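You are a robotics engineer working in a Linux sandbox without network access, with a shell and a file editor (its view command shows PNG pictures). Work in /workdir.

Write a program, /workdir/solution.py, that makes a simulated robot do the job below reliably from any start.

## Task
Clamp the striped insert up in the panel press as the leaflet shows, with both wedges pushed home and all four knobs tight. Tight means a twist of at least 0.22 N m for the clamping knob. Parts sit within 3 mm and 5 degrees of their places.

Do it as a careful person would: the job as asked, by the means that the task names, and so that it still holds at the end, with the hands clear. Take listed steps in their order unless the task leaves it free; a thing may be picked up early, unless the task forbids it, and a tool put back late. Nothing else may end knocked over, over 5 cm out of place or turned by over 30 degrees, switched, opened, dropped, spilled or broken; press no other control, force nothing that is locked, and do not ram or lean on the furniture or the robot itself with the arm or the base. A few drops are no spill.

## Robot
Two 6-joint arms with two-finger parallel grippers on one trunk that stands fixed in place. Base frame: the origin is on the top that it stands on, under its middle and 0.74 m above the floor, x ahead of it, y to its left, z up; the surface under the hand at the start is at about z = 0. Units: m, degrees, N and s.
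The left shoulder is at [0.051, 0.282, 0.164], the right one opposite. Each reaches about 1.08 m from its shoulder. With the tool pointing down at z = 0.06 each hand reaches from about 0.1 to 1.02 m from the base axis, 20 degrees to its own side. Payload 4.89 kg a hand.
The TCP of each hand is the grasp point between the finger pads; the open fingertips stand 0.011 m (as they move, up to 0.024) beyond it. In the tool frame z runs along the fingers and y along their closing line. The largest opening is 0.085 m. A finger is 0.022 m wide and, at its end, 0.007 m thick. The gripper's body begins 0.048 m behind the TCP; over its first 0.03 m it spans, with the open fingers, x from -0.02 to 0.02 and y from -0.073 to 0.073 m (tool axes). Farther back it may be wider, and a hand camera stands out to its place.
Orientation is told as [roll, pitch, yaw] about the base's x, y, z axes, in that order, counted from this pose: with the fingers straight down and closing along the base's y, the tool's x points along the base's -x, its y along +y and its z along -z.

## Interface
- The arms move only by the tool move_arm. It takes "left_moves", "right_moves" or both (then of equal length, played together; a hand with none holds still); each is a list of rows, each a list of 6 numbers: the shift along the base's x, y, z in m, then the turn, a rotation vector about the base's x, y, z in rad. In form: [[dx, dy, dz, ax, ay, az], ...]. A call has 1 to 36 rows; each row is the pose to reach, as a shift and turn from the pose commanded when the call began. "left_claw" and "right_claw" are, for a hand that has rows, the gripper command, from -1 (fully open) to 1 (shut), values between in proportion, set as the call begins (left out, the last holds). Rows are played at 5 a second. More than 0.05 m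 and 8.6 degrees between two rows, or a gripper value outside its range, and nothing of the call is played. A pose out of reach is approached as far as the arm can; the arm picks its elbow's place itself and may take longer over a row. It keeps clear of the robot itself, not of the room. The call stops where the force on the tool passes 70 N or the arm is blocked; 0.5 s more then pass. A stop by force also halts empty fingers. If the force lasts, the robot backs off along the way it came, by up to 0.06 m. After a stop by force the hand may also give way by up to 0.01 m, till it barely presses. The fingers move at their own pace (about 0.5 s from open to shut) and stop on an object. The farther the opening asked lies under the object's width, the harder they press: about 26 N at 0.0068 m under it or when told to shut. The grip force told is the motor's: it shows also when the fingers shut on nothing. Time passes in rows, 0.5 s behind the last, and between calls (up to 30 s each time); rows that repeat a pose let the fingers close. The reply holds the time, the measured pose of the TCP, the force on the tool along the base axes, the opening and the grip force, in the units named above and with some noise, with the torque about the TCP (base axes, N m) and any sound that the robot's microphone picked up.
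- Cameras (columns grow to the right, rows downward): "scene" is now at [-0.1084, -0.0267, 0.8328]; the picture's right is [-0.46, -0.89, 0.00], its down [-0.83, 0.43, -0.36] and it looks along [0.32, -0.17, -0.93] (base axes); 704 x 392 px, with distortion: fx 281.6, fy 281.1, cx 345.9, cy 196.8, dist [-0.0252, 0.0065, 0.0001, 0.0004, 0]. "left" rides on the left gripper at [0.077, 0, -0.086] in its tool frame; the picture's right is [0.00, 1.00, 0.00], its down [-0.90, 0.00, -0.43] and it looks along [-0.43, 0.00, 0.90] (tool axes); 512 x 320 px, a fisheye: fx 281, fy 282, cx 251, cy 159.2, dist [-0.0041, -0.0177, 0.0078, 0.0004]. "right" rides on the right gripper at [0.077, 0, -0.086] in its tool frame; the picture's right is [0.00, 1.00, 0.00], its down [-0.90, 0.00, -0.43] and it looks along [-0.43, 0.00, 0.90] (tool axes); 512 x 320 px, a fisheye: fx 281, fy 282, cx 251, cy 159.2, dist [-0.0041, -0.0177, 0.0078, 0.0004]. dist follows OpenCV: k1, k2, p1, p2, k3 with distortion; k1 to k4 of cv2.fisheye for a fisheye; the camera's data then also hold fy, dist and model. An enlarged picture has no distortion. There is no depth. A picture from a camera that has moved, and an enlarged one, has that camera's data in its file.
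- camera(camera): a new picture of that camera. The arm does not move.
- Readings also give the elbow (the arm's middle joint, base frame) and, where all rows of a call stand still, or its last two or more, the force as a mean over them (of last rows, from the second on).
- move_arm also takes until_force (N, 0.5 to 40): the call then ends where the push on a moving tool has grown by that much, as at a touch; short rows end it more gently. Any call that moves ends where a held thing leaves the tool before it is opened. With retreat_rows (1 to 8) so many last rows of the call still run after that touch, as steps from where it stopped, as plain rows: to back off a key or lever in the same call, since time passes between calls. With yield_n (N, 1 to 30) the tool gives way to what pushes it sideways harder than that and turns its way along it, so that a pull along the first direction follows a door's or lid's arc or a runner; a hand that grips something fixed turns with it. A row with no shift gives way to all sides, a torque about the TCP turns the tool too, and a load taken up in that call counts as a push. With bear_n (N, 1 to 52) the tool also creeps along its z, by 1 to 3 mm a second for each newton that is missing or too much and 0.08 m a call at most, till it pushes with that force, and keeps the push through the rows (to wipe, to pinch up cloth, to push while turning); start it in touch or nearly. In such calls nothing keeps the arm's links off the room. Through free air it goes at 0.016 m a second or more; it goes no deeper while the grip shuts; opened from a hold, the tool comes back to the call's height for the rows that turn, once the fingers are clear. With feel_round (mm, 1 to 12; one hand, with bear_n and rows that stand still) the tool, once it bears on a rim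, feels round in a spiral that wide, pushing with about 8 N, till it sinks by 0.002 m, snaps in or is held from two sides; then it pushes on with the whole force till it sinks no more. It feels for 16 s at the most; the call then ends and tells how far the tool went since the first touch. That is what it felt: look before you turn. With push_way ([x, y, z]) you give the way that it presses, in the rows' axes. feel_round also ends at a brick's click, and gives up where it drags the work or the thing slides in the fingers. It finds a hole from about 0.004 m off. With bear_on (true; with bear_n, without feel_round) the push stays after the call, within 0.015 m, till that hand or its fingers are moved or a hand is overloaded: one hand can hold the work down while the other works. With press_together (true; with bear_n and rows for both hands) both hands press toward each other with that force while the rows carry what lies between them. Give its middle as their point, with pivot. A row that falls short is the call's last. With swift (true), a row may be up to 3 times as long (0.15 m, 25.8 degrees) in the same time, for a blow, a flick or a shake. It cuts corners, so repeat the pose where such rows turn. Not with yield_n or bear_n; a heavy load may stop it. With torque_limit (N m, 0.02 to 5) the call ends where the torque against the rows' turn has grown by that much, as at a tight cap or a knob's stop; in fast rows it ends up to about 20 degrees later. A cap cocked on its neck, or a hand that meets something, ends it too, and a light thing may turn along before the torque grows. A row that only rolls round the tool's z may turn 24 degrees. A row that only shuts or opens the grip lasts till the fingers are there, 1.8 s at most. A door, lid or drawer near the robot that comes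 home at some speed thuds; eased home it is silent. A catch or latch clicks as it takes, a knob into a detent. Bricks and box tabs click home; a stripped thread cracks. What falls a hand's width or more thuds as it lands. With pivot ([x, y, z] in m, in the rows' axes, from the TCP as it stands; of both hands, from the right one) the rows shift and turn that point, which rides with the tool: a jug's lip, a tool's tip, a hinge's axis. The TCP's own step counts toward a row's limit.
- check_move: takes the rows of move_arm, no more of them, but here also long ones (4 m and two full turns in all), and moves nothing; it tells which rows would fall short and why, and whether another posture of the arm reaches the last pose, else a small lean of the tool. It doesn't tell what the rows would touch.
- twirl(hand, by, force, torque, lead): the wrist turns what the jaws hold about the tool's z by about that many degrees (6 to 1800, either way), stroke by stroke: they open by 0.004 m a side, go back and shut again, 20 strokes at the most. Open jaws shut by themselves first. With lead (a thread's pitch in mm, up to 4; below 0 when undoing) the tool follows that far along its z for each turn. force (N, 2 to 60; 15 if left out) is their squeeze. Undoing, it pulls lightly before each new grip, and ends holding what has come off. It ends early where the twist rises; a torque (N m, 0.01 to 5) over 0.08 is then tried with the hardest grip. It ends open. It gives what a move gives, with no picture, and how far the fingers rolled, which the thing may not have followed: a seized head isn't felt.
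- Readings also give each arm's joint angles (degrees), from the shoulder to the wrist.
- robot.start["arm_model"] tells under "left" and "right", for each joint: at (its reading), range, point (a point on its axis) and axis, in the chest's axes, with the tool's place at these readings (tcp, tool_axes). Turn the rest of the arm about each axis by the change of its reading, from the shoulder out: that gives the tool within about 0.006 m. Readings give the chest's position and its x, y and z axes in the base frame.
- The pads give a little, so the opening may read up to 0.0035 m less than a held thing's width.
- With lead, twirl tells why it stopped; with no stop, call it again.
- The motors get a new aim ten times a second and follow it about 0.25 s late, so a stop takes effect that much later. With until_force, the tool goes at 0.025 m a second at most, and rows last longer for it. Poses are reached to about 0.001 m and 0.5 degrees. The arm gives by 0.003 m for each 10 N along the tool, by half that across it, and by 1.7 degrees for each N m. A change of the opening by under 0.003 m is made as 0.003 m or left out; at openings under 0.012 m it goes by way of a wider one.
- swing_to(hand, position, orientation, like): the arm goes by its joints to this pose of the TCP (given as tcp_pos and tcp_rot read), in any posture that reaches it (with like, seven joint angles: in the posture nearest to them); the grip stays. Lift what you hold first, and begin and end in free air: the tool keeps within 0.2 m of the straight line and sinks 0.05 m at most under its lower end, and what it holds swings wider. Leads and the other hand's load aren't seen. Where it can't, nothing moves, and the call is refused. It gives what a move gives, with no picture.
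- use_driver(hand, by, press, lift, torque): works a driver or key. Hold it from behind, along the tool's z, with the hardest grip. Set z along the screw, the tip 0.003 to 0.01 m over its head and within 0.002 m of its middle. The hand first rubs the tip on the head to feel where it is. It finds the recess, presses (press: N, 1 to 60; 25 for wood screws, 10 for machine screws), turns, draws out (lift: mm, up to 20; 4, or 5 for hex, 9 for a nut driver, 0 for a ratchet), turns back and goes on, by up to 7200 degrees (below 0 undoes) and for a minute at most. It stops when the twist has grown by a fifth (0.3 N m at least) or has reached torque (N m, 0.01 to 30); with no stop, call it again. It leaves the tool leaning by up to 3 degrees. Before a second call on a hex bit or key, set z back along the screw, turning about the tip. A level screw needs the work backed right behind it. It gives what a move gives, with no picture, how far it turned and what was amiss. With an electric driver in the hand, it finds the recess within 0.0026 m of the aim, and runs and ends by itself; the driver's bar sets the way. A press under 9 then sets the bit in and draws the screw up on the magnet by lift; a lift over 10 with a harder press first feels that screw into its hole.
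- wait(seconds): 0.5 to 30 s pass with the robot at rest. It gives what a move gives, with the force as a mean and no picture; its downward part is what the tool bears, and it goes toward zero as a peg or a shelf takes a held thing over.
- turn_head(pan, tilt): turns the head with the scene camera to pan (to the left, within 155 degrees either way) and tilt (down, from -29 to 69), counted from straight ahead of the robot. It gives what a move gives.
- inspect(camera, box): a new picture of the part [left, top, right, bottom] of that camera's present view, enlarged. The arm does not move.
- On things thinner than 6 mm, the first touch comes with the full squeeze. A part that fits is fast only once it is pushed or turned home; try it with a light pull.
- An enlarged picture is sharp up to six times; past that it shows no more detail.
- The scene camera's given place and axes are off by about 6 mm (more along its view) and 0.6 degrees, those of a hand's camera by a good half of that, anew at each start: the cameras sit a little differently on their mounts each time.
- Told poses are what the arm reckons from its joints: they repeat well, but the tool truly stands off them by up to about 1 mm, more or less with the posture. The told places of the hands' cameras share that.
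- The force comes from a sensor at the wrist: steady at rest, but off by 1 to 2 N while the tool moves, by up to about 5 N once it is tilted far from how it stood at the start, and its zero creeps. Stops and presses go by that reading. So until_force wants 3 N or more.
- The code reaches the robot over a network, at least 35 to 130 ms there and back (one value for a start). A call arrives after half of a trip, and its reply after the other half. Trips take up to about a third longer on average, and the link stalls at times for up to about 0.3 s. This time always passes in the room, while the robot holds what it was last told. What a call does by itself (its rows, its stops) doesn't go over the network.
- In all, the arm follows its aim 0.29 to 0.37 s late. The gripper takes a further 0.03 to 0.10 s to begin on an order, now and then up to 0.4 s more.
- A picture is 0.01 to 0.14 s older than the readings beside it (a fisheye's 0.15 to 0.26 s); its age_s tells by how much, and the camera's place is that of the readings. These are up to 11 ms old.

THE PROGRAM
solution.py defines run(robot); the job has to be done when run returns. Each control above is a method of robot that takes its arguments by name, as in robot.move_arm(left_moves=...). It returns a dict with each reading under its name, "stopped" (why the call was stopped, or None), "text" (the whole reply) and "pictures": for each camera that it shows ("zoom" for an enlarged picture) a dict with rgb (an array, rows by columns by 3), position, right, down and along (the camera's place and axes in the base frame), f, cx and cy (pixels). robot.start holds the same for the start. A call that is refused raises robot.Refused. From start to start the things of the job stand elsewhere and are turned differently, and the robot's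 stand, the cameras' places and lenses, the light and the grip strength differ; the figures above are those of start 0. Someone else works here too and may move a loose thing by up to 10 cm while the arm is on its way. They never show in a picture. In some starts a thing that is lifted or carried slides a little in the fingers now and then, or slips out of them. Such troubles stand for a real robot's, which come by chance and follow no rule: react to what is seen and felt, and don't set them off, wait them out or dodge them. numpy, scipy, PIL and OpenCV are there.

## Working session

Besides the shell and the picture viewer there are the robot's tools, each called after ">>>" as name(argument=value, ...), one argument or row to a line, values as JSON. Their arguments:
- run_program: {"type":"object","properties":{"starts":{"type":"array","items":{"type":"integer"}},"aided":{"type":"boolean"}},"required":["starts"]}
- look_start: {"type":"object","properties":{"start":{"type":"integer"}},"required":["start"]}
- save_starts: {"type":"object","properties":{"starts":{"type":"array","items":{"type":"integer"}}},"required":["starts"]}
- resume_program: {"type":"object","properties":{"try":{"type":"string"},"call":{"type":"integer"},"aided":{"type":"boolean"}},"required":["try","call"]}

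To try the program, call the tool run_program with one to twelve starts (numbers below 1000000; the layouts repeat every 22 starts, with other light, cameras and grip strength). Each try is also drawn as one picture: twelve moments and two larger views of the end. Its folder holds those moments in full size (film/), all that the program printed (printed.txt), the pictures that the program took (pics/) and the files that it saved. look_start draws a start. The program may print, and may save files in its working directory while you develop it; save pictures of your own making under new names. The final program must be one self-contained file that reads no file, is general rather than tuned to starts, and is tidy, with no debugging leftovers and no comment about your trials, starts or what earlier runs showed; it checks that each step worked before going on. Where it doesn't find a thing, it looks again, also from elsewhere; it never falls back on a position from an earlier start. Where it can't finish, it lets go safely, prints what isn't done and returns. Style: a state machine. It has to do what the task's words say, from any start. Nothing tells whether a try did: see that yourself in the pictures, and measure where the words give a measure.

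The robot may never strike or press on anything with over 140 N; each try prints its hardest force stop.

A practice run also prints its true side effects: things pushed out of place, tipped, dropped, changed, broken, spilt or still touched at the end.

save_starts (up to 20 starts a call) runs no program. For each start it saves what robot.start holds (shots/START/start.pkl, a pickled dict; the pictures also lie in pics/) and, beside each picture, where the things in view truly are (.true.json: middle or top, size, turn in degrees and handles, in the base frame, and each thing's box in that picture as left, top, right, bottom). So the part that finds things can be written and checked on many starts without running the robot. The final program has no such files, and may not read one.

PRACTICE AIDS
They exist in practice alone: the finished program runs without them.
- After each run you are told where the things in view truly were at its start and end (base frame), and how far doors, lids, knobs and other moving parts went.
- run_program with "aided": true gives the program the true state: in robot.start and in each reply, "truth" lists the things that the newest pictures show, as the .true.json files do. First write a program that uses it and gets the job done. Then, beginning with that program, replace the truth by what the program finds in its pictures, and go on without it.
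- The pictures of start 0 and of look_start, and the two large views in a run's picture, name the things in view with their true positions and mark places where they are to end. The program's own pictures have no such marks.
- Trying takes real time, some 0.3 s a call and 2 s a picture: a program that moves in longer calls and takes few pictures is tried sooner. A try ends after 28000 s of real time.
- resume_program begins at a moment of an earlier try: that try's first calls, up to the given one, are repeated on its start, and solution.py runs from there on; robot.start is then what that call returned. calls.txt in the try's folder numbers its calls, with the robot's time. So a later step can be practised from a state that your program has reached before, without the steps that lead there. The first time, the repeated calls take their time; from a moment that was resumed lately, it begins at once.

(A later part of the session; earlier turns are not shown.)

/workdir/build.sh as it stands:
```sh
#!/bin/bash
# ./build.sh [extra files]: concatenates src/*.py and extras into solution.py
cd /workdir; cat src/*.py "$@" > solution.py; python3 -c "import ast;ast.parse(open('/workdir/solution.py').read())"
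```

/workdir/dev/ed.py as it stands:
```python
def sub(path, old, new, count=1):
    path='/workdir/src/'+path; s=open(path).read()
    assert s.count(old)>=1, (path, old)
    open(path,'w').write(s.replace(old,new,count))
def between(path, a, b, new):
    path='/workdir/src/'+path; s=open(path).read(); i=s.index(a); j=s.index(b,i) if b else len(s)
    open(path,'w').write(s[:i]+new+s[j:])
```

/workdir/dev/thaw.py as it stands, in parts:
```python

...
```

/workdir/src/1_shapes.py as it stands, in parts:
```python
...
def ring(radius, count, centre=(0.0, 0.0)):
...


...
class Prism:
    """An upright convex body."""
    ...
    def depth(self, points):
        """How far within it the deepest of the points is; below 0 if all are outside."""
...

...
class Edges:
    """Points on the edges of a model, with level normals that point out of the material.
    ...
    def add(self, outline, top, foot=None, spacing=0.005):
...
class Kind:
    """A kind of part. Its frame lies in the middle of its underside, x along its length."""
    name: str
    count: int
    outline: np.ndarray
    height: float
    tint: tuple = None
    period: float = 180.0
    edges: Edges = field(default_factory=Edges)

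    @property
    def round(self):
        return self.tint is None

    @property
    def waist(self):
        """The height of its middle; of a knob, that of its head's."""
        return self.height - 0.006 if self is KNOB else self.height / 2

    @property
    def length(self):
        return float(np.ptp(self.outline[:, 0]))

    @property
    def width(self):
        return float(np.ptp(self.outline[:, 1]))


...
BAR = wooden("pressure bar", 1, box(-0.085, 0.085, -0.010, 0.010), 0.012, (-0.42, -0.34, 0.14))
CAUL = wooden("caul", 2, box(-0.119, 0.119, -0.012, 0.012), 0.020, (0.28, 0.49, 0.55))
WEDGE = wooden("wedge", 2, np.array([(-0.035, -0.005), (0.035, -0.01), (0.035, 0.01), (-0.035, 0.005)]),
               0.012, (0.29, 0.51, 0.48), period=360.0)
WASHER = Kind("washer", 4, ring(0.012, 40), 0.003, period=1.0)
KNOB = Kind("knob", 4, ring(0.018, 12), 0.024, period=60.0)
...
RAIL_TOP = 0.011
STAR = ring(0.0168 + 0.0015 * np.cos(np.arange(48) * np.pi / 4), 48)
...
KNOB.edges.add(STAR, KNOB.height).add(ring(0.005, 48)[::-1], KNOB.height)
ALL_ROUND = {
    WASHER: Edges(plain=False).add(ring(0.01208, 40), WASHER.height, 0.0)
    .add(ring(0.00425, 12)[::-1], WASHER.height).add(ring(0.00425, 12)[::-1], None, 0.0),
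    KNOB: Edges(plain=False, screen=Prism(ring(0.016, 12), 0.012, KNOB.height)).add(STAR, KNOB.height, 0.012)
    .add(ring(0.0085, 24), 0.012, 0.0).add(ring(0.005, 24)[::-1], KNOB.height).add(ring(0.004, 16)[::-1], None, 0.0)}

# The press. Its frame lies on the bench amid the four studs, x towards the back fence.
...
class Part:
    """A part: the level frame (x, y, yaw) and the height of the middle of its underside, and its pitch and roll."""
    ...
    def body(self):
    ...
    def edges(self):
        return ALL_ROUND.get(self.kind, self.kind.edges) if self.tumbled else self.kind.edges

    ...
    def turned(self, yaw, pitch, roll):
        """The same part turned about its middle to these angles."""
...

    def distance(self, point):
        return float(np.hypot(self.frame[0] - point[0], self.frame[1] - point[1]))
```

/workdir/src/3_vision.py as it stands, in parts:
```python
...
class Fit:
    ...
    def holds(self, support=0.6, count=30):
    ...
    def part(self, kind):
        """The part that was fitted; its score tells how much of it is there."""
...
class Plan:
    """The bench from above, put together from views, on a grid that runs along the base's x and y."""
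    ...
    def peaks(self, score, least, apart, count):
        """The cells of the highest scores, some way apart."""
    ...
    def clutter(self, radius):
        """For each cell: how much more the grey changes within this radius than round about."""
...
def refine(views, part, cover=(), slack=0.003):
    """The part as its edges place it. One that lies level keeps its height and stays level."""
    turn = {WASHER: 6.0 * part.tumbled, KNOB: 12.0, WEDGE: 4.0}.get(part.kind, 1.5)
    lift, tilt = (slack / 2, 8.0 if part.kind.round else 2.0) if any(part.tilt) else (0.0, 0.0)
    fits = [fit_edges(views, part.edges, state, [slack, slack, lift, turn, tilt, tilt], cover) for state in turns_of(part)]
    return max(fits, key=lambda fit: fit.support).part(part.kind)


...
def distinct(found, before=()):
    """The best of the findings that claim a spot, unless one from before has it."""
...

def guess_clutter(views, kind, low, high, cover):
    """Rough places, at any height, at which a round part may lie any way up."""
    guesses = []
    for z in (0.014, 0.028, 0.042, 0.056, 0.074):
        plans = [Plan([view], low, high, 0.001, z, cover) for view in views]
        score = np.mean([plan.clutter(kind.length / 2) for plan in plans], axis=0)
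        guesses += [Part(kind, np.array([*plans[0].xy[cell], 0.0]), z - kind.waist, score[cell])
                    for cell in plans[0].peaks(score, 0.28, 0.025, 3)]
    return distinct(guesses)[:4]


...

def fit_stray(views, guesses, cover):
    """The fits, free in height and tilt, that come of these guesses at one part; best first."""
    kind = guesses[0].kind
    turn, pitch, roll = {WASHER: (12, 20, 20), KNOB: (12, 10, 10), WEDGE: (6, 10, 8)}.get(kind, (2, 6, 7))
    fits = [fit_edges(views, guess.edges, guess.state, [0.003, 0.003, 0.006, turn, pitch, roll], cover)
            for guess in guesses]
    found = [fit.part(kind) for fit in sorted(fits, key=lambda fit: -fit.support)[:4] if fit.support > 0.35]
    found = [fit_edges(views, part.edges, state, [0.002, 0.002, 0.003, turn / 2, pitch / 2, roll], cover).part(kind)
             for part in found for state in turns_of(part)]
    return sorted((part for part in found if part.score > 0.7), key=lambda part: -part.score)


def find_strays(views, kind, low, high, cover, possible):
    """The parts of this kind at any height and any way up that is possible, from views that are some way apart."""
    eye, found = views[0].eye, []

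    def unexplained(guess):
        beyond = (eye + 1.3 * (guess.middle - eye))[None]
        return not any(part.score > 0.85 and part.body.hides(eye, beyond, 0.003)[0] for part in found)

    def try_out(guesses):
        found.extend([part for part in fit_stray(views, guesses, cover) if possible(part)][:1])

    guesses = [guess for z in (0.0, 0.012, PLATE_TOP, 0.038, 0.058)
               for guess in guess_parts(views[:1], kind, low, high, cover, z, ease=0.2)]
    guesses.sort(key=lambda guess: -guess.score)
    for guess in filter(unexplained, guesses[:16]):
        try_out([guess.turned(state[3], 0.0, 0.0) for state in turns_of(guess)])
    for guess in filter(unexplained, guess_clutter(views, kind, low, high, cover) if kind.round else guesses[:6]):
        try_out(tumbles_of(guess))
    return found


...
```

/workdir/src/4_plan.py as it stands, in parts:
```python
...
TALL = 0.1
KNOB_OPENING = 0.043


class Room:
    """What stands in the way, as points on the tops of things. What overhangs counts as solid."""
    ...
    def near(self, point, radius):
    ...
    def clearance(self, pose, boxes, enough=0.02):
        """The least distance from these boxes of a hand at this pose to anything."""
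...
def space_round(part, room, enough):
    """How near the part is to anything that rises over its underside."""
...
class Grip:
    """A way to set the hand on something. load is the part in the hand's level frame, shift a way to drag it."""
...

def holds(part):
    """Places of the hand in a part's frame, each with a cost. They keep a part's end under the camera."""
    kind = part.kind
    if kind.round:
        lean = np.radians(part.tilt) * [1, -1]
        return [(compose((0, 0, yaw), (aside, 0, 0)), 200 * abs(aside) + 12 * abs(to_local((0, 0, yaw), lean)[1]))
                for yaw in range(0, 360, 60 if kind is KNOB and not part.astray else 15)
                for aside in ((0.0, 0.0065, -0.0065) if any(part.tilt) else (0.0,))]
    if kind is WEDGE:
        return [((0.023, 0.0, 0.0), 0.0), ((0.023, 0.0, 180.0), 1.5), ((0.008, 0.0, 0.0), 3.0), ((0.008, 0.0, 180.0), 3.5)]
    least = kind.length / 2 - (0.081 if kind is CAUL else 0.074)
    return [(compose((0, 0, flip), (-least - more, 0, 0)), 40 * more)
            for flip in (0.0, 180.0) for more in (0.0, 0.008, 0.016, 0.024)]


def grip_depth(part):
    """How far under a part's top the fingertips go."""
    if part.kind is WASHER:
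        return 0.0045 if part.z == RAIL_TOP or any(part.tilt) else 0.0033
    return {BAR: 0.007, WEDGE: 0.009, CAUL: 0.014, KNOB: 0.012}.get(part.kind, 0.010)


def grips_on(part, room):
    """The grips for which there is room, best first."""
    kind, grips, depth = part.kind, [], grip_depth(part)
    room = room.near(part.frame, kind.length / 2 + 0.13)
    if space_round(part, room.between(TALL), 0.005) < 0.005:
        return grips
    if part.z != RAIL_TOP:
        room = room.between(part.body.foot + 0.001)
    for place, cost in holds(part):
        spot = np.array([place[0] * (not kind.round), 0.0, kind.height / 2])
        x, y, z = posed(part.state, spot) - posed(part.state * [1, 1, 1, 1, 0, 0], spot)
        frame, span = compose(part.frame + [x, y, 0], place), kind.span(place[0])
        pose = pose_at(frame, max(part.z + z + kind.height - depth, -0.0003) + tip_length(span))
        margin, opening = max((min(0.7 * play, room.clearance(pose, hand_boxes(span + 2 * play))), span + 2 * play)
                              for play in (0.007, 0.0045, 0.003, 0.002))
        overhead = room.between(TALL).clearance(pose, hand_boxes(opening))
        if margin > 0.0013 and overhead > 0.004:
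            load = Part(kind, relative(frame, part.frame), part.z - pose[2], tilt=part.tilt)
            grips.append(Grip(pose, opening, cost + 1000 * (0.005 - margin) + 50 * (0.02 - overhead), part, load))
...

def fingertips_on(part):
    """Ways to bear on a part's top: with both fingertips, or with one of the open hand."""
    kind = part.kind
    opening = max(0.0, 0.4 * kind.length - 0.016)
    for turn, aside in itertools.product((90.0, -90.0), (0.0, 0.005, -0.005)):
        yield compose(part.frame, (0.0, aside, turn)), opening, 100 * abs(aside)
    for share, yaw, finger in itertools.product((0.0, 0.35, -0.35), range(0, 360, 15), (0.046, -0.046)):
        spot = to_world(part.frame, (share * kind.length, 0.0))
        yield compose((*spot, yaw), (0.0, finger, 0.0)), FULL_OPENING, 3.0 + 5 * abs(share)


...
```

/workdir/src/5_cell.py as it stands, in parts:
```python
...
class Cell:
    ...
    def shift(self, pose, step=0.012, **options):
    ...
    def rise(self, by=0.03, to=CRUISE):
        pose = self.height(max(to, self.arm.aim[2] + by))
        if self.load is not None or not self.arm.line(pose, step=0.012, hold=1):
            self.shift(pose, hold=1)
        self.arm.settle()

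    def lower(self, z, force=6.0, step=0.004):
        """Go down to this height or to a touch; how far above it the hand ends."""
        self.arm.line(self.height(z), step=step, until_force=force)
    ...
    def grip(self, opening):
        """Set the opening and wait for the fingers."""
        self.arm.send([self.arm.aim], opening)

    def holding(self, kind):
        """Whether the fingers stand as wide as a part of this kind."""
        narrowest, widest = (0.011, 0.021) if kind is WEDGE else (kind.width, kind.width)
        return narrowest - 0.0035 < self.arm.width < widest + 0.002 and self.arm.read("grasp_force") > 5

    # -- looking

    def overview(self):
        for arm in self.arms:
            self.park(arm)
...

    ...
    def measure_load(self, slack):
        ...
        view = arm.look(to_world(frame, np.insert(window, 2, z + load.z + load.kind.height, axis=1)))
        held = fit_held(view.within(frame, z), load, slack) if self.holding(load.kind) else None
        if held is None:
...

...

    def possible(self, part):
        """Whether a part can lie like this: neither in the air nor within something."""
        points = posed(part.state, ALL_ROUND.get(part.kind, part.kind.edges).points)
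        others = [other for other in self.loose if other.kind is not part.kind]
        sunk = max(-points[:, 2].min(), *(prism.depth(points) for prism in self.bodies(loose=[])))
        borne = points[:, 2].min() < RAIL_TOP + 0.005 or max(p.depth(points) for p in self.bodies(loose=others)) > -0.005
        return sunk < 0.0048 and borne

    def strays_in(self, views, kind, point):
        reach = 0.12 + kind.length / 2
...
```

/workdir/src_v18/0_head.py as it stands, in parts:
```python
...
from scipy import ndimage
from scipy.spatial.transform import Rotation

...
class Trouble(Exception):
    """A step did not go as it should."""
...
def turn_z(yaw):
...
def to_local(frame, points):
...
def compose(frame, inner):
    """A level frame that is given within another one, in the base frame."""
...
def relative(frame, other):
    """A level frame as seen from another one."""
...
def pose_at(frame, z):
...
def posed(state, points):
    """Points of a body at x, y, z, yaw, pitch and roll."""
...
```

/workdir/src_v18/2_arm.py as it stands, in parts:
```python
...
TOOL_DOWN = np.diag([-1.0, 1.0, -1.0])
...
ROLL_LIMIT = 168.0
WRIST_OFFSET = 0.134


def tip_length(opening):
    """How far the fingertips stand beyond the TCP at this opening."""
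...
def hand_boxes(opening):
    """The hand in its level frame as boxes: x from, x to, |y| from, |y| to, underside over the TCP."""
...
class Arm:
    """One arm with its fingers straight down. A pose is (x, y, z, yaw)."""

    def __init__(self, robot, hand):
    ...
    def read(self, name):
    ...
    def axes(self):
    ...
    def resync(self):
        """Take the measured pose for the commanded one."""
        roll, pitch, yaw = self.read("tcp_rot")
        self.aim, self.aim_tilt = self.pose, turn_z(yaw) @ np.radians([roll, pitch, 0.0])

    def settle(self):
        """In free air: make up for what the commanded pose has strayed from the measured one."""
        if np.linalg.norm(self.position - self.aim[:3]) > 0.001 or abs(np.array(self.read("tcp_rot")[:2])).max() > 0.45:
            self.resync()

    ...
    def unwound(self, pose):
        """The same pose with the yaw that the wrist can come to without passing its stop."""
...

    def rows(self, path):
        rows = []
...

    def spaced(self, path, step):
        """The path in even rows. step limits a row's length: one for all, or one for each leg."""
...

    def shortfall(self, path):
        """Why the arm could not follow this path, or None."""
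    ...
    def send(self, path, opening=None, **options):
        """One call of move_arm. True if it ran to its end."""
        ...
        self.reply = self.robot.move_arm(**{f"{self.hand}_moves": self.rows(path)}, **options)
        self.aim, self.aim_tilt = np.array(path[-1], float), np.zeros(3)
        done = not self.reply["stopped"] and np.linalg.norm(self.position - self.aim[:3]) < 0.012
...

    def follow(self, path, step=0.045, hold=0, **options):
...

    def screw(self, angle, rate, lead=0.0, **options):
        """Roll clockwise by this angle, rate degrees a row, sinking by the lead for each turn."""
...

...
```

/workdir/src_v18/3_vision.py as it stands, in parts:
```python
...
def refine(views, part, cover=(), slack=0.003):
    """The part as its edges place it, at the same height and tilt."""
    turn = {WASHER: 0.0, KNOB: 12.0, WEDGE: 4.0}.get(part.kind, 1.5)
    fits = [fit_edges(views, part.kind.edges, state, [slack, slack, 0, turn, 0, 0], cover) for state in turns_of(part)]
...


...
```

View /workdir/runs/018_start14/film.png

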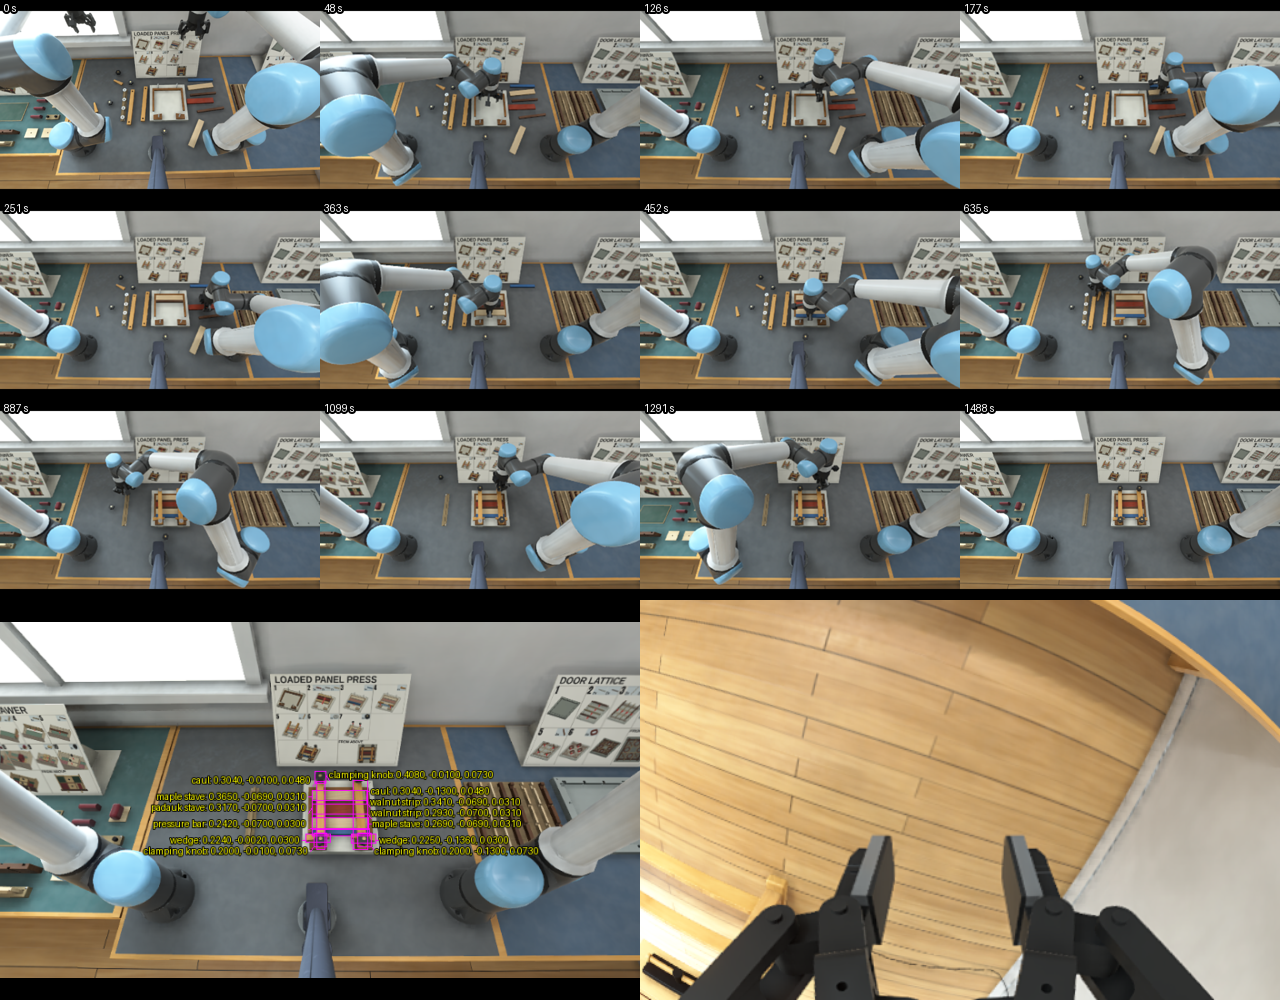

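```bash
cd /workdir && ls runs/018_start14 | grep -v -E "look_|state_"; ls runs/018_start14/film; grep -n -E "^== tighten|wound|torque" runs/018_start14/log.txt | tail -60 | cut -c1-260
```

```text
calls.txt
film
film.png
log.txt
pics
printed.txt
solution.py
00_0s.png
01_48s.png
02_126s.png
03_177s.png
04_251s.png
05_363s.png
06_452s.png
07_635s.png
08_887s.png
09_1099s.png
10_1291s.png
11_1488s.png
1087:   # 528 r 8 [  0.4081  -0.0099   0.1016 135.1   ]  {'torque_limit': 0.2} err [0. 0. 1.] [0.0, 0.0] F [-0.8 -4.8  3.2] w 0.036 
1091:   # 531 r 12 [   0.4081   -0.0099    0.1017 -124.7267]  {'torque_limit': 0.2} err [0.  0.3 0. ] [-0.1, 0.0] F [ 0.7 -1.1  0.4] w 0.036 
1095:   # 535 r 14 [   0.4081   -0.0099    0.1006 -124.7267]  {'torque_limit': 0.2} err [ 0.   0.6 -0.1] [0.2, 0.2] F [ 0.3 -0.9 -0.1] w 0.0352 
1099:   # 539 r 14 [   0.4081   -0.0099    0.0995 -124.7267]  {'torque_limit': 0.2} err [-0.1  0.4  0.1] [0.2, 0.1] F [-0.5 -0.6 -0.1] w 0.0355 
1103:   # 543 r 14 [   0.4081   -0.0099    0.0984 -124.7267]  {'torque_limit': 0.2} err [-0.2  0.5  0.1] [0.3, 0.1] F [ 0.4 -0.8  0.3] w 0.036 
1107:   # 547 r 10 [  0.4081  -0.0099   0.0976 -24.9   ]  {'torque_limit': 0.2} err [-0.6  0.5 -0.3] [0.1, 0.2] F [-2.6 -4.9  1.4] w 0.0352 
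1110:   wound 1440
1147:   # 568 r 8 [  0.1997  -0.13     0.1026 139.8   ]  {'torque_limit': 0.2} err [0.  0.3 1. ] [0.2, 0.2] F [-1.3 -5.8  3.7] w 0.036 
1151:   # 571 r 12 [   0.1997   -0.13      0.1027 -120.2863]  {'torque_limit': 0.2} err [ 0.1  0.  -0.1] [0.1, 0.1] F [-0.6 -5.2  0.8] w 0.036 
1155:   # 575 r 14 [   0.1997   -0.13      0.1016 -120.2863]  {'torque_limit': 0.2} err [ 0.5  0.6 -0.1] [0.3, -0.1] F [-0.4 -4.3  0.6] w 0.0352 
1159:   # 579 r 14 [   0.1997   -0.13      0.1005 -120.2863]  {'torque_limit': 0.2} err [0.6 0.8 0. ] [0.2, 0.2] F [ 1.5 -0.6 -0.2] w 0.0355 
1163:   # 583 r 14 [   0.1997   -0.13      0.0994 -120.2863]  {'torque_limit': 0.2} err [0.4 0.8 0.1] [0.1, 0.1] F [ 1.3 -1.5  0.5] w 0.036 
1167:   # 587 r 10 [  0.1997  -0.13     0.0986 -20.2   ]  {'torque_limit': 0.2} err [-0.1  0.5 -0. ] [-0.2, 0.3] F [-2.6 -4.9  1.4] w 0.0348 
1170:   wound 1440
1208:   # 609 r 8 [  0.4078  -0.1298   0.1013 122.4   ]  {'torque_limit': 0.2} err [0.2 0.2 0.9] [0.1, 0.0] F [ 0.1 -1.4  3.1] w 0.0352 
1212:   # 612 r 12 [   0.4078   -0.1298    0.1013 -137.3272]  {'torque_limit': 0.2} err [-0.1 -0.1 -0.1] [0.1, 0.1] F [ 0.  -0.1  0.4] w 0.0352 
1216:   # 616 r 14 [   0.4078   -0.1298    0.1002 -137.3272]  {'torque_limit': 0.2} err [ 0.   0.  -0.2] [0.1, -0.2] F [-0.3  0.   0.5] w 0.0355 
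1220:   # 620 r 14 [   0.4078   -0.1298    0.0991 -137.3272]  {'torque_limit': 0.2} err [ 0.  -0.2  0.2] [0.0, -0.3] F [-0.7  0.  -0.3] w 0.036 
1224:   # 624 r 14 [   0.4078   -0.1298    0.098  -137.3272]  {'torque_limit': 0.2} err [-0.1 -0.3 -0.6] [0.1, -0.1] F [-1.3  0.2  0.1] w 0.0352 
1228:   # 628 r 10 [  0.4078  -0.1298   0.0972 -37.6   ]  {'torque_limit': 0.2} err [ 0.6 -0.1  0.2] [0.0, -0.3] F [4.  0.1 0. ] w 0.0355 
1231:   wound 1440
1315:   # 678 l 8 [ 0.2    -0.0096  0.1031 44.8   ]  {'torque_limit': 0.2} err [ 0.4 -0.1  1. ] [0.4, 0.2] F [ 0.5 -4.7 -0.6] w 0.036 
1319:   # 681 l 12 [   0.2      -0.0096    0.1032 -214.6461]  {'torque_limit': 0.2} err [-0.3 -0.2  0.1] [0.2, 0.0] F [ 1.1 -3.6 -3.4] w 0.036 
1323:   # 685 l 14 [   0.2      -0.0096    0.1021 -214.6461]  {'torque_limit': 0.2} err [-0.6  0.   0.7] [0.2, -0.1] F [-2.3 -3.1 -0.1] w 0.0352 
1327:   # 689 l 14 [   0.2      -0.0096    0.101  -214.6461]  {'torque_limit': 0.2} err [-0.3 -0.1  0.6] [0.2, -0.1] F [-3.8 -3.1  0.1] w 0.0355 
1331:   # 693 l 14 [   0.2      -0.0096    0.0999 -214.6461]  {'torque_limit': 0.2} err [-0.9  0.   0.5] [0.1, 0.0] F [-2.2 -2.2 -0.2] w 0.036 
1335:   # 697 l 10 [   0.2      -0.0096    0.0991 -115.2   ]  {'torque_limit': 0.2} err [-0.2 -0.6  0.9] [0.1, 0.0] F [-2.1 -3.5 -0.6] w 0.0352 
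1338:   wound 1440
1345:== tighten  call 700 t 1280 cpu 136
1350:   # 706 l 36 [   0.408    -0.1296    0.0961 -205.7322]  {'torque_limit': 0.4} err [-0.2 -0.3  0.8] [-0.1, 0.0] F [ 0.2 -4.5 -0.4] w 0.0352 
1354:   # 710 l 36 [   0.408    -0.1296    0.0949 -205.7322]  {'torque_limit': 0.4} err [0.2 0.4 1.2] [0.0, 0.1] F [-0.1  0.  -0.1] w 0.0348 stopped in row 25 (left hand): the torque grew by the amount asked; the commanded pose is now the measured one
1357:   wound 536
1358:== tighten  call 712 t 1320 cpu 137
1363:   # 718 l 36 [   0.2      -0.1301    0.0961 -222.0239]  {'torque_limit': 0.4} err [-0.3  0.1  0.1] [-0.1, -0.1] F [ 0.2 -0.7  0.1] w 0.0348 
1367:   # 722 l 36 [   0.2      -0.1301    0.0949 -222.0239]  {'torque_limit': 0.4} err [-0.   0.1  0.8] [0.2, -0.2] F [ 0.  -0.3 -0.6] w 0.036 stopped in row 6 (left hand): the torque grew by the amount asked; the commanded pose is now the measured one
1370:   wound 365
1371:== tighten  call 724 t 1355 cpu 137
1375:   # 729 l 36 [   0.4078   -0.0096    0.0961 -196.933 ]  {'torque_limit': 0.4} err [ 0.2 -0.4  0.5] [0.2, 0.0] F [-0.2  0.4  0.1] w 0.0348 
1379:   # 733 l 36 [   0.4078   -0.0096    0.0949 -196.933 ]  {'torque_limit': 0.4} err [ 0.4 -0.9  0.8] [0.0, -0.2] F [-0.6  0.2 -0.3] w 0.0355 stopped in row 24 (left hand): the torque grew by the amount asked; the commanded pose is now the measured one
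1382:   wound 522
1383:== tighten  call 735 t 1387 cpu 137
1388:   # 741 l 36 [   0.1998   -0.0101    0.0961 -214.7049]  {'torque_limit': 0.4} err [ 0.2 -0.   0.2] [-0.2, -0.2] F [-1.   1.6  2.2] w 0.036 
1392:   # 745 l 36 [   0.1998   -0.0101    0.0949 -214.7049]  {'torque_limit': 0.4} err [0.2 0.3 0.6] [-0.1, -0.3] F [ 0.5 -1.7 -0.5] w 0.0348 stopped in row 7 (left hand): the torque grew by the amount asked; the commanded pose is now the measured one
1395:   wound 373
1396:== tighten  call 747 t 1422 cpu 137
1400:   # 752 l 36 [   0.408    -0.1296    0.0961 -205.7322]  {'torque_limit': 0.4} err [-0.2 -0.2  1.2] [0.0, -0.2] F [-0.2  0.4  0. ] w 0.0352 stopped in row 3 (left hand): the torque grew by the amount asked; the commanded pose is now the measured one
1403:   wound 8
1404:== tighten  call 754 t 1436 cpu 138
1408:   # 759 l 36 [   0.2      -0.1301    0.0961 -222.0239]  {'torque_limit': 0.4} err [-0.  -0.5  0.8] [0.1, -0.1] F [ 1.4 -1.2  0.2] w 0.0348 stopped in row 3 (left hand): the torque grew by the amount asked; the commanded pose is now the measured one
1411:   wound 15
1412:== tighten  call 761 t 1449 cpu 138
1416:   # 766 l 36 [   0.4078   -0.0096    0.0961 -196.933 ]  {'torque_limit': 0.4} err [-0.2  0.3  1.3] [0.1, 0.1] F [-0.5  0.  -0.1] w 0.036 stopped in row 2 (left hand): the torque grew by the amount asked; the commanded pose is now the measured one
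1419:   wound 2
1420:== tighten  call 768 t 1463 cpu 138
1424:   # 773 l 36 [   0.1998   -0.0101    0.0961 -214.7049]  {'torque_limit': 0.4} err [ 0.1 -0.2  1.2] [0.2, 0.3] F [-0.5  0.1  0. ] w 0.0348 stopped in row 3 (left hand): the torque grew by the amount asked; the commanded pose is now the measured one
1427:   wound 15
1428:== tighten  call 775 t 1475 cpu 138
```

```bash
cd /workdir && ls -t dev | head -8; cat dev/$(ls -t dev | grep exp | head -1); cat runs/019_start13/printed.txt | cut -c1-220 | head -40; cat resume.py
```

```text
t_scan.py
ed.py
exp_knob.py
show.py
lint.py
inject.py
t_held.py
v_held.py

def knobs(job, tag):
    r = job.robot.camera(camera=job.arm.hand)
    print(f"{tag}: ", [(t["centre"], t["yaw"], t["tilt"], t["foot_top_z"]) for t in r["truth"] if "knob" in t["name"]], job.arm.position, job.arm.read("tcp_rot"), job.arm.width, job.arm.force, job.arm.read("joint angles"))

def pitch(job, angle, below):
    arm = job.arm
    n = math.ceil(abs(angle) / 7)
    axis = turn_z(arm.aim[3])[:, 1]
    rows = [[0, 0, 0, *map(float, axis * math.radians(angle) * (k + 1) / n)] for k in range(n)]
    arm.reply = job.robot.move_arm(**{f"{arm.hand}_moves": rows}, pivot=[float(v) for v in arm.axes[:, 2] * below], until_force=10.0)
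    print("pitched: ", angle, arm.reply["stopped"], arm.position, arm.read("tcp_rot"), arm.force)

def vertical(job, dz, **o):
    arm = job.arm
    n = math.ceil(abs(dz) / 0.003)
    arm.reply = job.robot.move_arm(**{f"{arm.hand}_moves": [[0, 0, dz * (k + 1) / n, 0, 0, 0] for k in range(n)]}, **o)
    print("vertical: ", dz, (arm.reply["stopped"] or "")[:40], arm.position, arm.force)

def claw(job, w):
    arm = job.arm
    arm.reply = job.robot.move_arm(**{f"{arm.hand}_moves": [[0.0] * 6], f"{arm.hand}_claw": 1 - 2 * w / 0.085})
    print("claw: ", w, arm.width, arm.read("grasp_force"), arm.force)

def experiment(job):
    arm = job.arm
    job.rise(0.02)
    job.travel(job.route(np.array([0.272, -0.104, 0.12, 90.0]), opening=0.046), 0.046)
    knobs(job, "over")
    job.lower(0.054 + 0.0245)
    job.grip(0.010); print("boss: ", arm.width, arm.read("grasp_force"))
    job.grip(0.046)
    job.lower(0.043 + 0.023)
    job.grip(0.0); print("head: ", arm.width, arm.read("grasp_force"))
    job.load = Part(KNOB, np.zeros(3), 0.038 - arm.position[2])
    job.rise(0.05)
    job.travel(job.route(np.array([0.30, -0.40, 0.07, -10.0])))
    job.lower(0.02); print("down: ", arm.position)
    job.grip(0.044)
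    vertical(job, 0.004)
    for turn in range(2):
        knobs(job, "before")
        pitch(job, -30, 0.020)
        claw(job, 0.0)
        vertical(job, 0.02)
        pitch(job, 90, 0.020)
        knobs(job, "tilted")
        job.robot.inspect(camera="scene", box=[400, 150, 650, 290])
        vertical(job, -0.03, until_force=4.0)
        claw(job, 0.044)
        knobs(job, "released")
        vertical(job, 0.04)
        pitch(job, -60, 0.020)
        knobs(job, "after")
        r = job.robot.camera(camera=arm.hand)
        t = min((t for t in r["truth"] if "knob" in t["name"]), key=lambda t: t["centre"][2])
        arm.resync()
        if turn == 0:
            job.shift(np.array([t["centre"][0] - 0.006, t["centre"][1] + 0.001, 0.07, -10.0]))
            job.lower(0.012 + 0.023)
over:  [([0.2, -0.06, 0.074], 148.0, 0, [0.062, 0.086]), ([0.38, -0.151, 0.055], -130.0, 90, [0.03, 0.081])] [ 0.2716 -0.1042  0.1197] [0.0, 0.0, 89.8] 0.046 [-0.7  0.   0.4] [35.6, -9.1, 0.0, 133.6, 124.5, 90.0, -54.3]
boss:  0.0168 44.0
head:  0.036 43.4
down:  [ 0.2998 -0.4002  0.0367]
vertical:  0.004  [ 0.2995 -0.4001  0.0401] [0.1 1.  0.1]
before:  [([0.38, -0.151, 0.055], -130.0, 90, [0.03, 0.081]), ([0.301, -0.4, 0.012], -10.0, 180, [0.0, 0.024])] [ 0.2995 -0.4001  0.0401] [-0.1, 0.1, -10.4] 0.0445 [0.1 1.  0.1] [-29.0, -27.0, 0.0, 158.6, 131.6, 90.1, -1
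pitched:  -30 None [ 0.2996 -0.4001  0.0401] [-0.1, 0.1, -10.4] [-0.2  0.8 -0.1]
claw:  0.0 0.0168 43.4 [-0.8  0.6  0.6]
vertical:  0.02  [ 0.2994 -0.4     0.0602] [-0.8  0.3  0.2]
pitched:  90 stopped in row 13 (right hand): the force on the tool changed by as much as was asked; the commanded pose now lies on the row's line, as far along as the tool got [ 0.3203 -0.403   0.0453] [0.3, 84.8, -9.5] 
tilted:  [([0.2, -0.06, 0.074], 148.0, 0, [0.062, 0.086]), ([0.38, -0.151, 0.055], -130.0, 90, [0.03, 0.081])] [ 0.3203 -0.403   0.0453] [0.3, 84.8, -9.5] 0.0168 [-8.7  0.5  9.5] [-18.4, 38.0, 0.0, 109.8, 63.1, 98.5, -0.
vertical:  -0.03 stopped in row 1 (right hand): the force [ 0.3204 -0.4029  0.0462] [0.7 0.8 4.6]
claw:  0.044 0.0436 0.1 [0.5 0.5 4.4]
released:  [([0.2, -0.06, 0.074], 148.0, 0, [0.062, 0.086]), ([0.38, -0.151, 0.055], -130.0, 90, [0.03, 0.081])] [ 0.3204 -0.4028  0.046 ] [-2.1, 85.3, -12.0] 0.0436 [0.5 0.5 4.4] [-18.4, 38.3, 0.0, 109.5, 62.6, 98.5, -0
vertical:  0.04  [ 0.3202 -0.4027  0.086 ] [-0.1  1.1  3.8]
pitched:  -60 None [ 0.3093 -0.4006  0.1024] [-0.3, 25.4, -10.3] [-0.2  1.2  1.2]
after:  [([0.2, -0.06, 0.074], 148.0, 0, [0.062, 0.086]), ([0.38, -0.151, 0.055], -130.0, 90, [0.03, 0.081])] [ 0.3093 -0.4006  0.1024] [-0.3, 25.4, -10.3] 0.0436 [-0.2  1.2  1.2] [-22.1, -12.7, 0.0, 136.0, 98.5, 95.3, -
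Traceback (most recent call last):
  File "solution.py", line 1994, in run
    try: _run(Counted(robot))
         ~~~~^^^^^^^^^^^^^^^^
  File "solution.py", line 2021, in _run
    if 'experiment' in globals(): return experiment(job)
                                         ~~~~~~~~~~^^^^^
  File "solution.py", line 2081, in experiment
    job.shift(np.array([t["centre"][0] - 0.006, t["centre"][1] + 0.001, 0.07, -10.0]))
    ~~~~~~~~~^^^^^^^^^^^^^^^^^^^^^^^^^^^^^^^^^^^^^^^^^^^^^^^^^^^^^^^^^^^^^^^^^^^^^^^^^
  File "solution.py", line 1203, in shift
    if not self.arm.line(pose, step=step, **options):
           ~~~~~~~~~~~~~^^^^^^^^^^^^^^^^^^^^^^^^^^^^
  File "solution.py", line 432, in line
    return self.follow([self.unwound(pose)], **options)
           ~~~~~~~~~~~^^^^^^^^^^^^^^^^^^^^^^^^^^^^^^^^^
  File "solution.py", line 426, in follow
    if not self.send(path[:count], **options):
           ~~~~~~~~~^^^^^^^^^^^^^^^^^^^^^^^^^
# python3 resume.py runs/X/state_N_name.pkl [extra.py]: builds a solution.py that goes on from that state
import sys,os,base64,zlib,re
f=sys.argv[1]; n,name=re.search(r'state_(\d+)_(\w+)\.pkl',f).groups()
blob=base64.b64encode(zlib.compress(open(f,'rb').read())).decode()
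open('/tmp/res.py','w').write(open('/workdir/dev/thaw.py').read()+f"""
import base64, zlib
CALLS[0] = {n}
def _run(robot):
    job = thaw(pickle.loads(zlib.decompress(base64.b64decode('{blob}'))), robot); JOB[0] = job
    if 'experiment' in globals(): return experiment(job)
    job.run(getattr(job, '{name}'))
""")
os.system('/workdir/build.sh /workdir/dev/debug.py /tmp/res.py '+' '.join(sys.argv[2:]))
print('resume at call',n)
```

```bash
cd /workdir && PYTHONPATH=dev python3 - <<'EOF'
from ed import *
# ---- shapes
sub('1_shapes.py', '''ALL_ROUND = {
    WASHER: Edges(plain=False).add(ring(0.01208, 40), WASHER.height, 0.0)
    .add(ring(0.00425, 12)[::-1], WASHER.height).add(ring(0.00425, 12)[::-1], None, 0.0),
    KNOB: Edges(plain=False, screen=Prism(ring(0.016, 12), 0.012, KNOB.height)).add(STAR, KNOB.height, 0.012)
    .add(ring(0.0085, 24), 0.012, 0.0).add(ring(0.005, 24)[::-1], KNOB.height).add(ring(0.004, 16)[::-1], None, 0.0)}
''', '''WHOLE_KNOB = Edges(plain=False, screen=Prism(ring(0.016, 12), 0.012, KNOB.height))
WHOLE_KNOB.add(STAR, KNOB.height, 0.012).add(ring(0.005, 24)[::-1], KNOB.height)
WHOLE_KNOB.add(ring(0.0085, 24), 0.012, 0.0).add(ring(0.004, 16)[::-1], None, 0.0)
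''')
sub('1_shapes.py', "return ALL_ROUND.get(self.kind, self.kind.edges) if self.tumbled else self.kind.edges",
    "return WHOLE_KNOB if self.kind is KNOB and self.tumbled else self.kind.edges")
sub('1_shapes.py', '''    def distance(self, point):''', '''    def fits(self, width):
        """Whether fingers that are shut on it may stand this far apart."""
        kind = self.kind
        narrowest, widest = (0.011, 0.021) if kind is WEDGE else (kind.width, kind.width)
        if any(self.tilt) and kind is not WASHER:
            narrowest = min(narrowest, kind.height)
        return narrowest - 0.0035 < width < widest + 0.002

    def distance(self, point):''')
# ---- vision
sub('3_vision.py', '''    turn = {WASHER: 6.0 * part.tumbled, KNOB: 12.0, WEDGE: 4.0}.get(part.kind, 1.5)''', '''    turn = {WASHER: 0.0, KNOB: 12.0, WEDGE: 4.0}.get(part.kind, 1.5)''')
between('3_vision.py', 'def guess_clutter(', 'def fit_stray(', '''def guess_clutter(views, low, high, cover):
    """Rough places, at any height, at which a knob may lie any way up."""
    guesses = []
    for z in (0.014, 0.028, 0.042, 0.056, 0.074):
        plans = [Plan([view], low, high, 0.001, z, cover) for view in views]
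        score = np.mean([plan.clutter(KNOB.length / 2) for plan in plans], axis=0)
        guesses += [Part(KNOB, np.array([*plans[0].xy[cell], 0.0]), z - KNOB.waist, score[cell])
                    for cell in plans[0].peaks(score, 0.28, 0.025, 3)]
    return distinct(guesses)[:4]


def tumbles_of(guess):
    """The ways in which a part may lie there other than on its underside."""
    ways = {KNOB: [(0, 180), *itertools.product(range(0, 360, 30), (53, 90))],
            WEDGE: itertools.product((0, 180), (60, -60, 90))}.get(guess.kind, [(0, 90)])
    return [guess.turned(guess.frame[2] + yaw, 0.0, roll) for yaw, roll in ways]


''')
sub('3_vision.py', '''    return sorted((part for part in found if part.score > 0.7), key=lambda part: -part.score)''',
 '''    return sorted((part for part in found if part.score > 0.7 + 0.08 * part.tumbled), key=lambda part: -part.score)''')
sub('3_vision.py', '''    for guess in filter(unexplained, guess_clutter(views, kind, low, high, cover) if kind.round else guesses[:6]):
        try_out(tumbles_of(guess))''', '''    if kind is not WASHER:
        for guess in filter(unexplained, guess_clutter(views, low, high, cover) if kind is KNOB else guesses[:6]):
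            try_out(tumbles_of(guess))''')
# ---- cell: possible
between('5_cell.py', '    def possible(self, part):', '    def strays_in', '''    def possible(self, part):
        """Whether a part can lie like this: neither in the air nor within something."""
        points = posed(part.state, (WHOLE_KNOB if part.kind is KNOB else part.kind.edges).points)
        bodies = self.bodies(loose=[other for other in self.loose if other.kind is not part.kind])
        sunk = max(-points[:, 2].min(), *(prism.depth(points) for prism in bodies))
        borne = sunk > -0.005 or cdist(points, Room(self.fixed).near(part.frame, 0.13).points).min(initial=1.0) < 0.007
        return borne and sunk < 0.0048 and not (part.kind is WASHER and part.tumbled)

''')
sub('0_head.py', 'from scipy.spatial.transform', 'from scipy.spatial.distance import cdist\nfrom scipy.spatial.transform')
between('5_cell.py', '    def holding(self, kind):', '    # -- looking', '''    def holding(self, part):
        """Whether the fingers press on something as wide as this part."""
        return part.fits(self.arm.width) and self.arm.read("grasp_force") > 5

''')
sub('5_cell.py', 'if self.holding(load.kind) else None', 'if self.holding(load) else None')
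sub('5_cell.py', '''            self.shift(pose, hold=1)
        self.arm.settle()
''', '''            self.shift(pose, hold=1)
        if self.arm.lean.any() and not self.arm.lean_to(np.zeros(3)):
            raise Trouble("the hand was stopped as it came upright")
        self.arm.settle()
''')
# ---- arm
sub('2_arm.py', '''    """One arm with its fingers straight down. A pose is (x, y, z, yaw)."""
''', '''    """One arm. A pose is (x, y, z, yaw); the fingers point straight down but for the lean, a rotation vector."""
    lean = np.zeros(3)
''')
sub('2_arm.py', '''    @property
    def pose(self):
        return self.unwound([*self.position, self.read("tcp_rot")[2]])
''', '''    @property
    def tilt(self):
        """The lean as it is measured."""
        x, y, z = -self.axes[:, 2]
        return np.array([-y, x, 0.0]) * math.atan2(math.hypot(x, y), z) / max(math.hypot(x, y), 1e-9)

    @property
    def pose(self):
        upright = Rotation.from_rotvec(-self.tilt).as_matrix() @ self.axes @ TOOL_DOWN
        return self.unwound([*self.position, math.degrees(math.atan2(upright[1, 0], upright[0, 0]))])
''')
sub('2_arm.py', '''        roll, pitch, yaw = self.read("tcp_rot")
        self.aim, self.aim_tilt = self.pose, turn_z(yaw) @ np.radians([roll, pitch, 0.0])
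''', '''        self.aim, self.aim_tilt = self.pose, self.tilt
''')
sub('2_arm.py', '''        if np.linalg.norm(self.position - self.aim[:3]) > 0.001 or abs(np.array(self.read("tcp_rot")[:2])).max() > 0.45:''',
 '''        if np.linalg.norm(self.position - self.aim[:3]) > 0.001 or np.linalg.norm(self.tilt - self.lean) > 0.009:''')
between('2_arm.py', '    def rows(self, path):', '    def spaced(', '''    def tilt_in(self, row):
        """The tilt that is asked in this row of a call, on the way to the lean."""
        change = self.lean - self.aim_tilt
        return self.aim_tilt + change * min(1.0, row * LEAN_RATE / max(np.linalg.norm(change), 1e-9))

    def rows(self, path):
        rows = []
        for row, pose in enumerate(path, 1):
            turn = np.array([0.0, 0.0, math.radians(pose[3] - self.aim[3])])
            if abs(turn[2]) < 3.0:
                lean, roll, upright = Rotation.from_rotvec([self.tilt_in(row), turn, -self.aim_tilt])
                turn = (lean * roll * upright).as_rotvec()
            rows.append([float(v) for v in (*(np.asarray(pose[:3]) - self.aim[:3]), *turn)])
        return rows

''')
sub('2_arm.py', 'self.aim, self.aim_tilt = np.array(path[-1], float), np.zeros(3)', 'self.aim, self.aim_tilt = np.array(path[-1], float), self.tilt_in(len(path))')
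sub('2_arm.py', '''    def screw(self''', '''    def lean_to(self, lean):
        """Lean the hand about its TCP. True if the arm could follow."""
        before, self.lean = self.lean, lean
        path = [self.aim] * (2 + math.ceil(np.linalg.norm(lean - self.aim_tilt) / LEAN_RATE))
        if lean.any() and self.shortfall(path):
            self.lean = before
            return False
        return self.send(path)

    def screw(self''')
sub('2_arm.py', 'WRIST_OFFSET = 0.134\n', 'WRIST_OFFSET = 0.134\nLEAN_RATE = math.radians(4.0)\n')
# ---- plan
between('4_plan.py', 'def holds(part):', 'def fingertips_on(', '''def holds(part):
    """Places of the hand in a part's level frame, each with a cost.

    They keep a long part's end under the camera, and the top of a tumbled knob facing it.
    """
    kind = part.kind
    if kind.round:
        up = to_local((0, 0, part.frame[2]), part.up)
        facing = math.degrees(math.atan2(up[1], up[0])) if any(part.tilt) else 0.0
        turns = np.arange(0, 360, 60 if kind is KNOB and not part.astray else 15)
        slopes = np.hypot(up[0], up[1]) * ring(1.0, len(turns))
        return [(compose((0, 0, facing + turn), (aside, 0, 0)), 200 * abs(aside) + 12 * abs(y) + 6 * part.tumbled * x)
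                for turn, (x, y) in zip(turns, slopes)
                for aside in ((0.0, 0.0065, -0.0065) if any(part.tilt) else (0.0,))]
    if kind is WEDGE:
        return [((x, 0.0, flip), cost + flip / 120) for x, cost in ((0.023, 0.0), (0.008, 3.0)) for flip in (0, 180)]
    least = kind.length / 2 - (0.081 if kind is CAUL else 0.074)
    return [(compose((0, 0, flip), (-least - more, 0, 0)), 40 * more)
            for flip in (0.0, 180.0) for more in (0.0, 0.008, 0.016, 0.024)]


def grip_depth(part):
    """How far under a part's waist the fingertips go."""
    if part.kind is WASHER:
        return 0.003 if part.z == RAIL_TOP or any(part.tilt) else 0.0015
    if part.tumbled and part.kind is not KNOB:
        return -0.002
    return {BAR: 0.001, CAUL: 0.004, KNOB: 0.006}.get(part.kind, 0.003)


def grips_on(part, room):
    """The grips for which there is room, best first."""
    kind, grips = part.kind, []
    room = room.near(part.frame, kind.length / 2 + 0.13)
    if space_round(part, room.between(TALL), 0.005) < 0.005:
        return grips
    if part.z != RAIL_TOP:
        room = room.between(part.body.foot + 0.001)
    lowest = 0.0 if kind is WASHER else part.body.foot + 0.002
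    for place, cost in holds(part):
        along = 0.0 if kind.round else place[0]
        x, y, z = posed(part.state, np.array([along, 0.0, kind.waist]))
        frame, span = compose((x, y, part.frame[2]), np.subtract(place, (along, 0, 0))), part.span(along)
        pose = pose_at(frame, max(z - grip_depth(part), lowest) + tip_length(span))
        margin, opening = max((min(0.7 * play, room.clearance(pose, hand_boxes(span + 2 * play))), span + 2 * play)
                              for play in (0.007, 0.0045, 0.003, 0.002))
        overhead = room.between(TALL).clearance(pose, hand_boxes(opening))
        if margin > 0.0013 and overhead > 0.004:
            load = Part(kind, relative(frame, part.frame), part.z - pose[2], tilt=part.tilt)
            grips.append(Grip(pose, opening, cost + 1000 * (0.005 - margin) + 50 * (0.02 - overhead), part, load))
    return sorted(grips, key=lambda grip: grip.cost)


def righting(load, width):
    """How to set a tumbled load on its underside: the way in the hand's frame that the wrist leans, and how far."""
    kind, (x, y, z) = load.kind, load.up
    if kind is KNOB and load.tumbled and abs(y) < 0.3 and x < 0.3:
        return (0.0,), np.interp(math.degrees(math.acos(np.clip(z, -1, 1))), (0, 53, 90, 180), (0, 53, 70, 78))
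    flat_width = Part(kind, np.zeros(3)).span(to_local(load.frame, (0.0, 0.0))[0])
    if not kind.round and abs(width - kind.height) < abs(width - flat_width) - 0.001:
        return (90.0, -90.0), 50.0
    return (), 0.0


''')
sub('4_plan.py', 'KNOB_OPENING = 0.043\n', '''KNOB_OPENING = 0.043
LEANING_HAND = np.array([(-0.04, 0.14, 0.0, 0.085, 0.0), (0.14, 0.31, 0.0, 0.075, 0.028)])
''')
EOF
grep -n "ALL_ROUND\|holding(\|grip_depth" src/*.py
```

```text
src/4_plan.py:87:def grip_depth(part):
src/4_plan.py:109:        pose = pose_at(frame, max(z - grip_depth(part), lowest) + tip_length(span))
src/5_cell.py:140:    def holding(self, part):
src/5_cell.py:258:        held = fit_held(view.within(frame, z), load, slack) if self.holding(load) else None
src/6_job.py:161:        if self.lower(grip.pose[2]) > max(0.0022, grip_depth(part) - 0.005):
src/6_job.py:165:        if not self.holding(part.kind):
src/6_job.py:358:            if not self.holding(KNOB):
src/6_job.py:419:        if self.load is not None and self.holding(self.load.kind):
src/6_job.py:494:        if self.load is None or not self.holding(self.load.kind):
```

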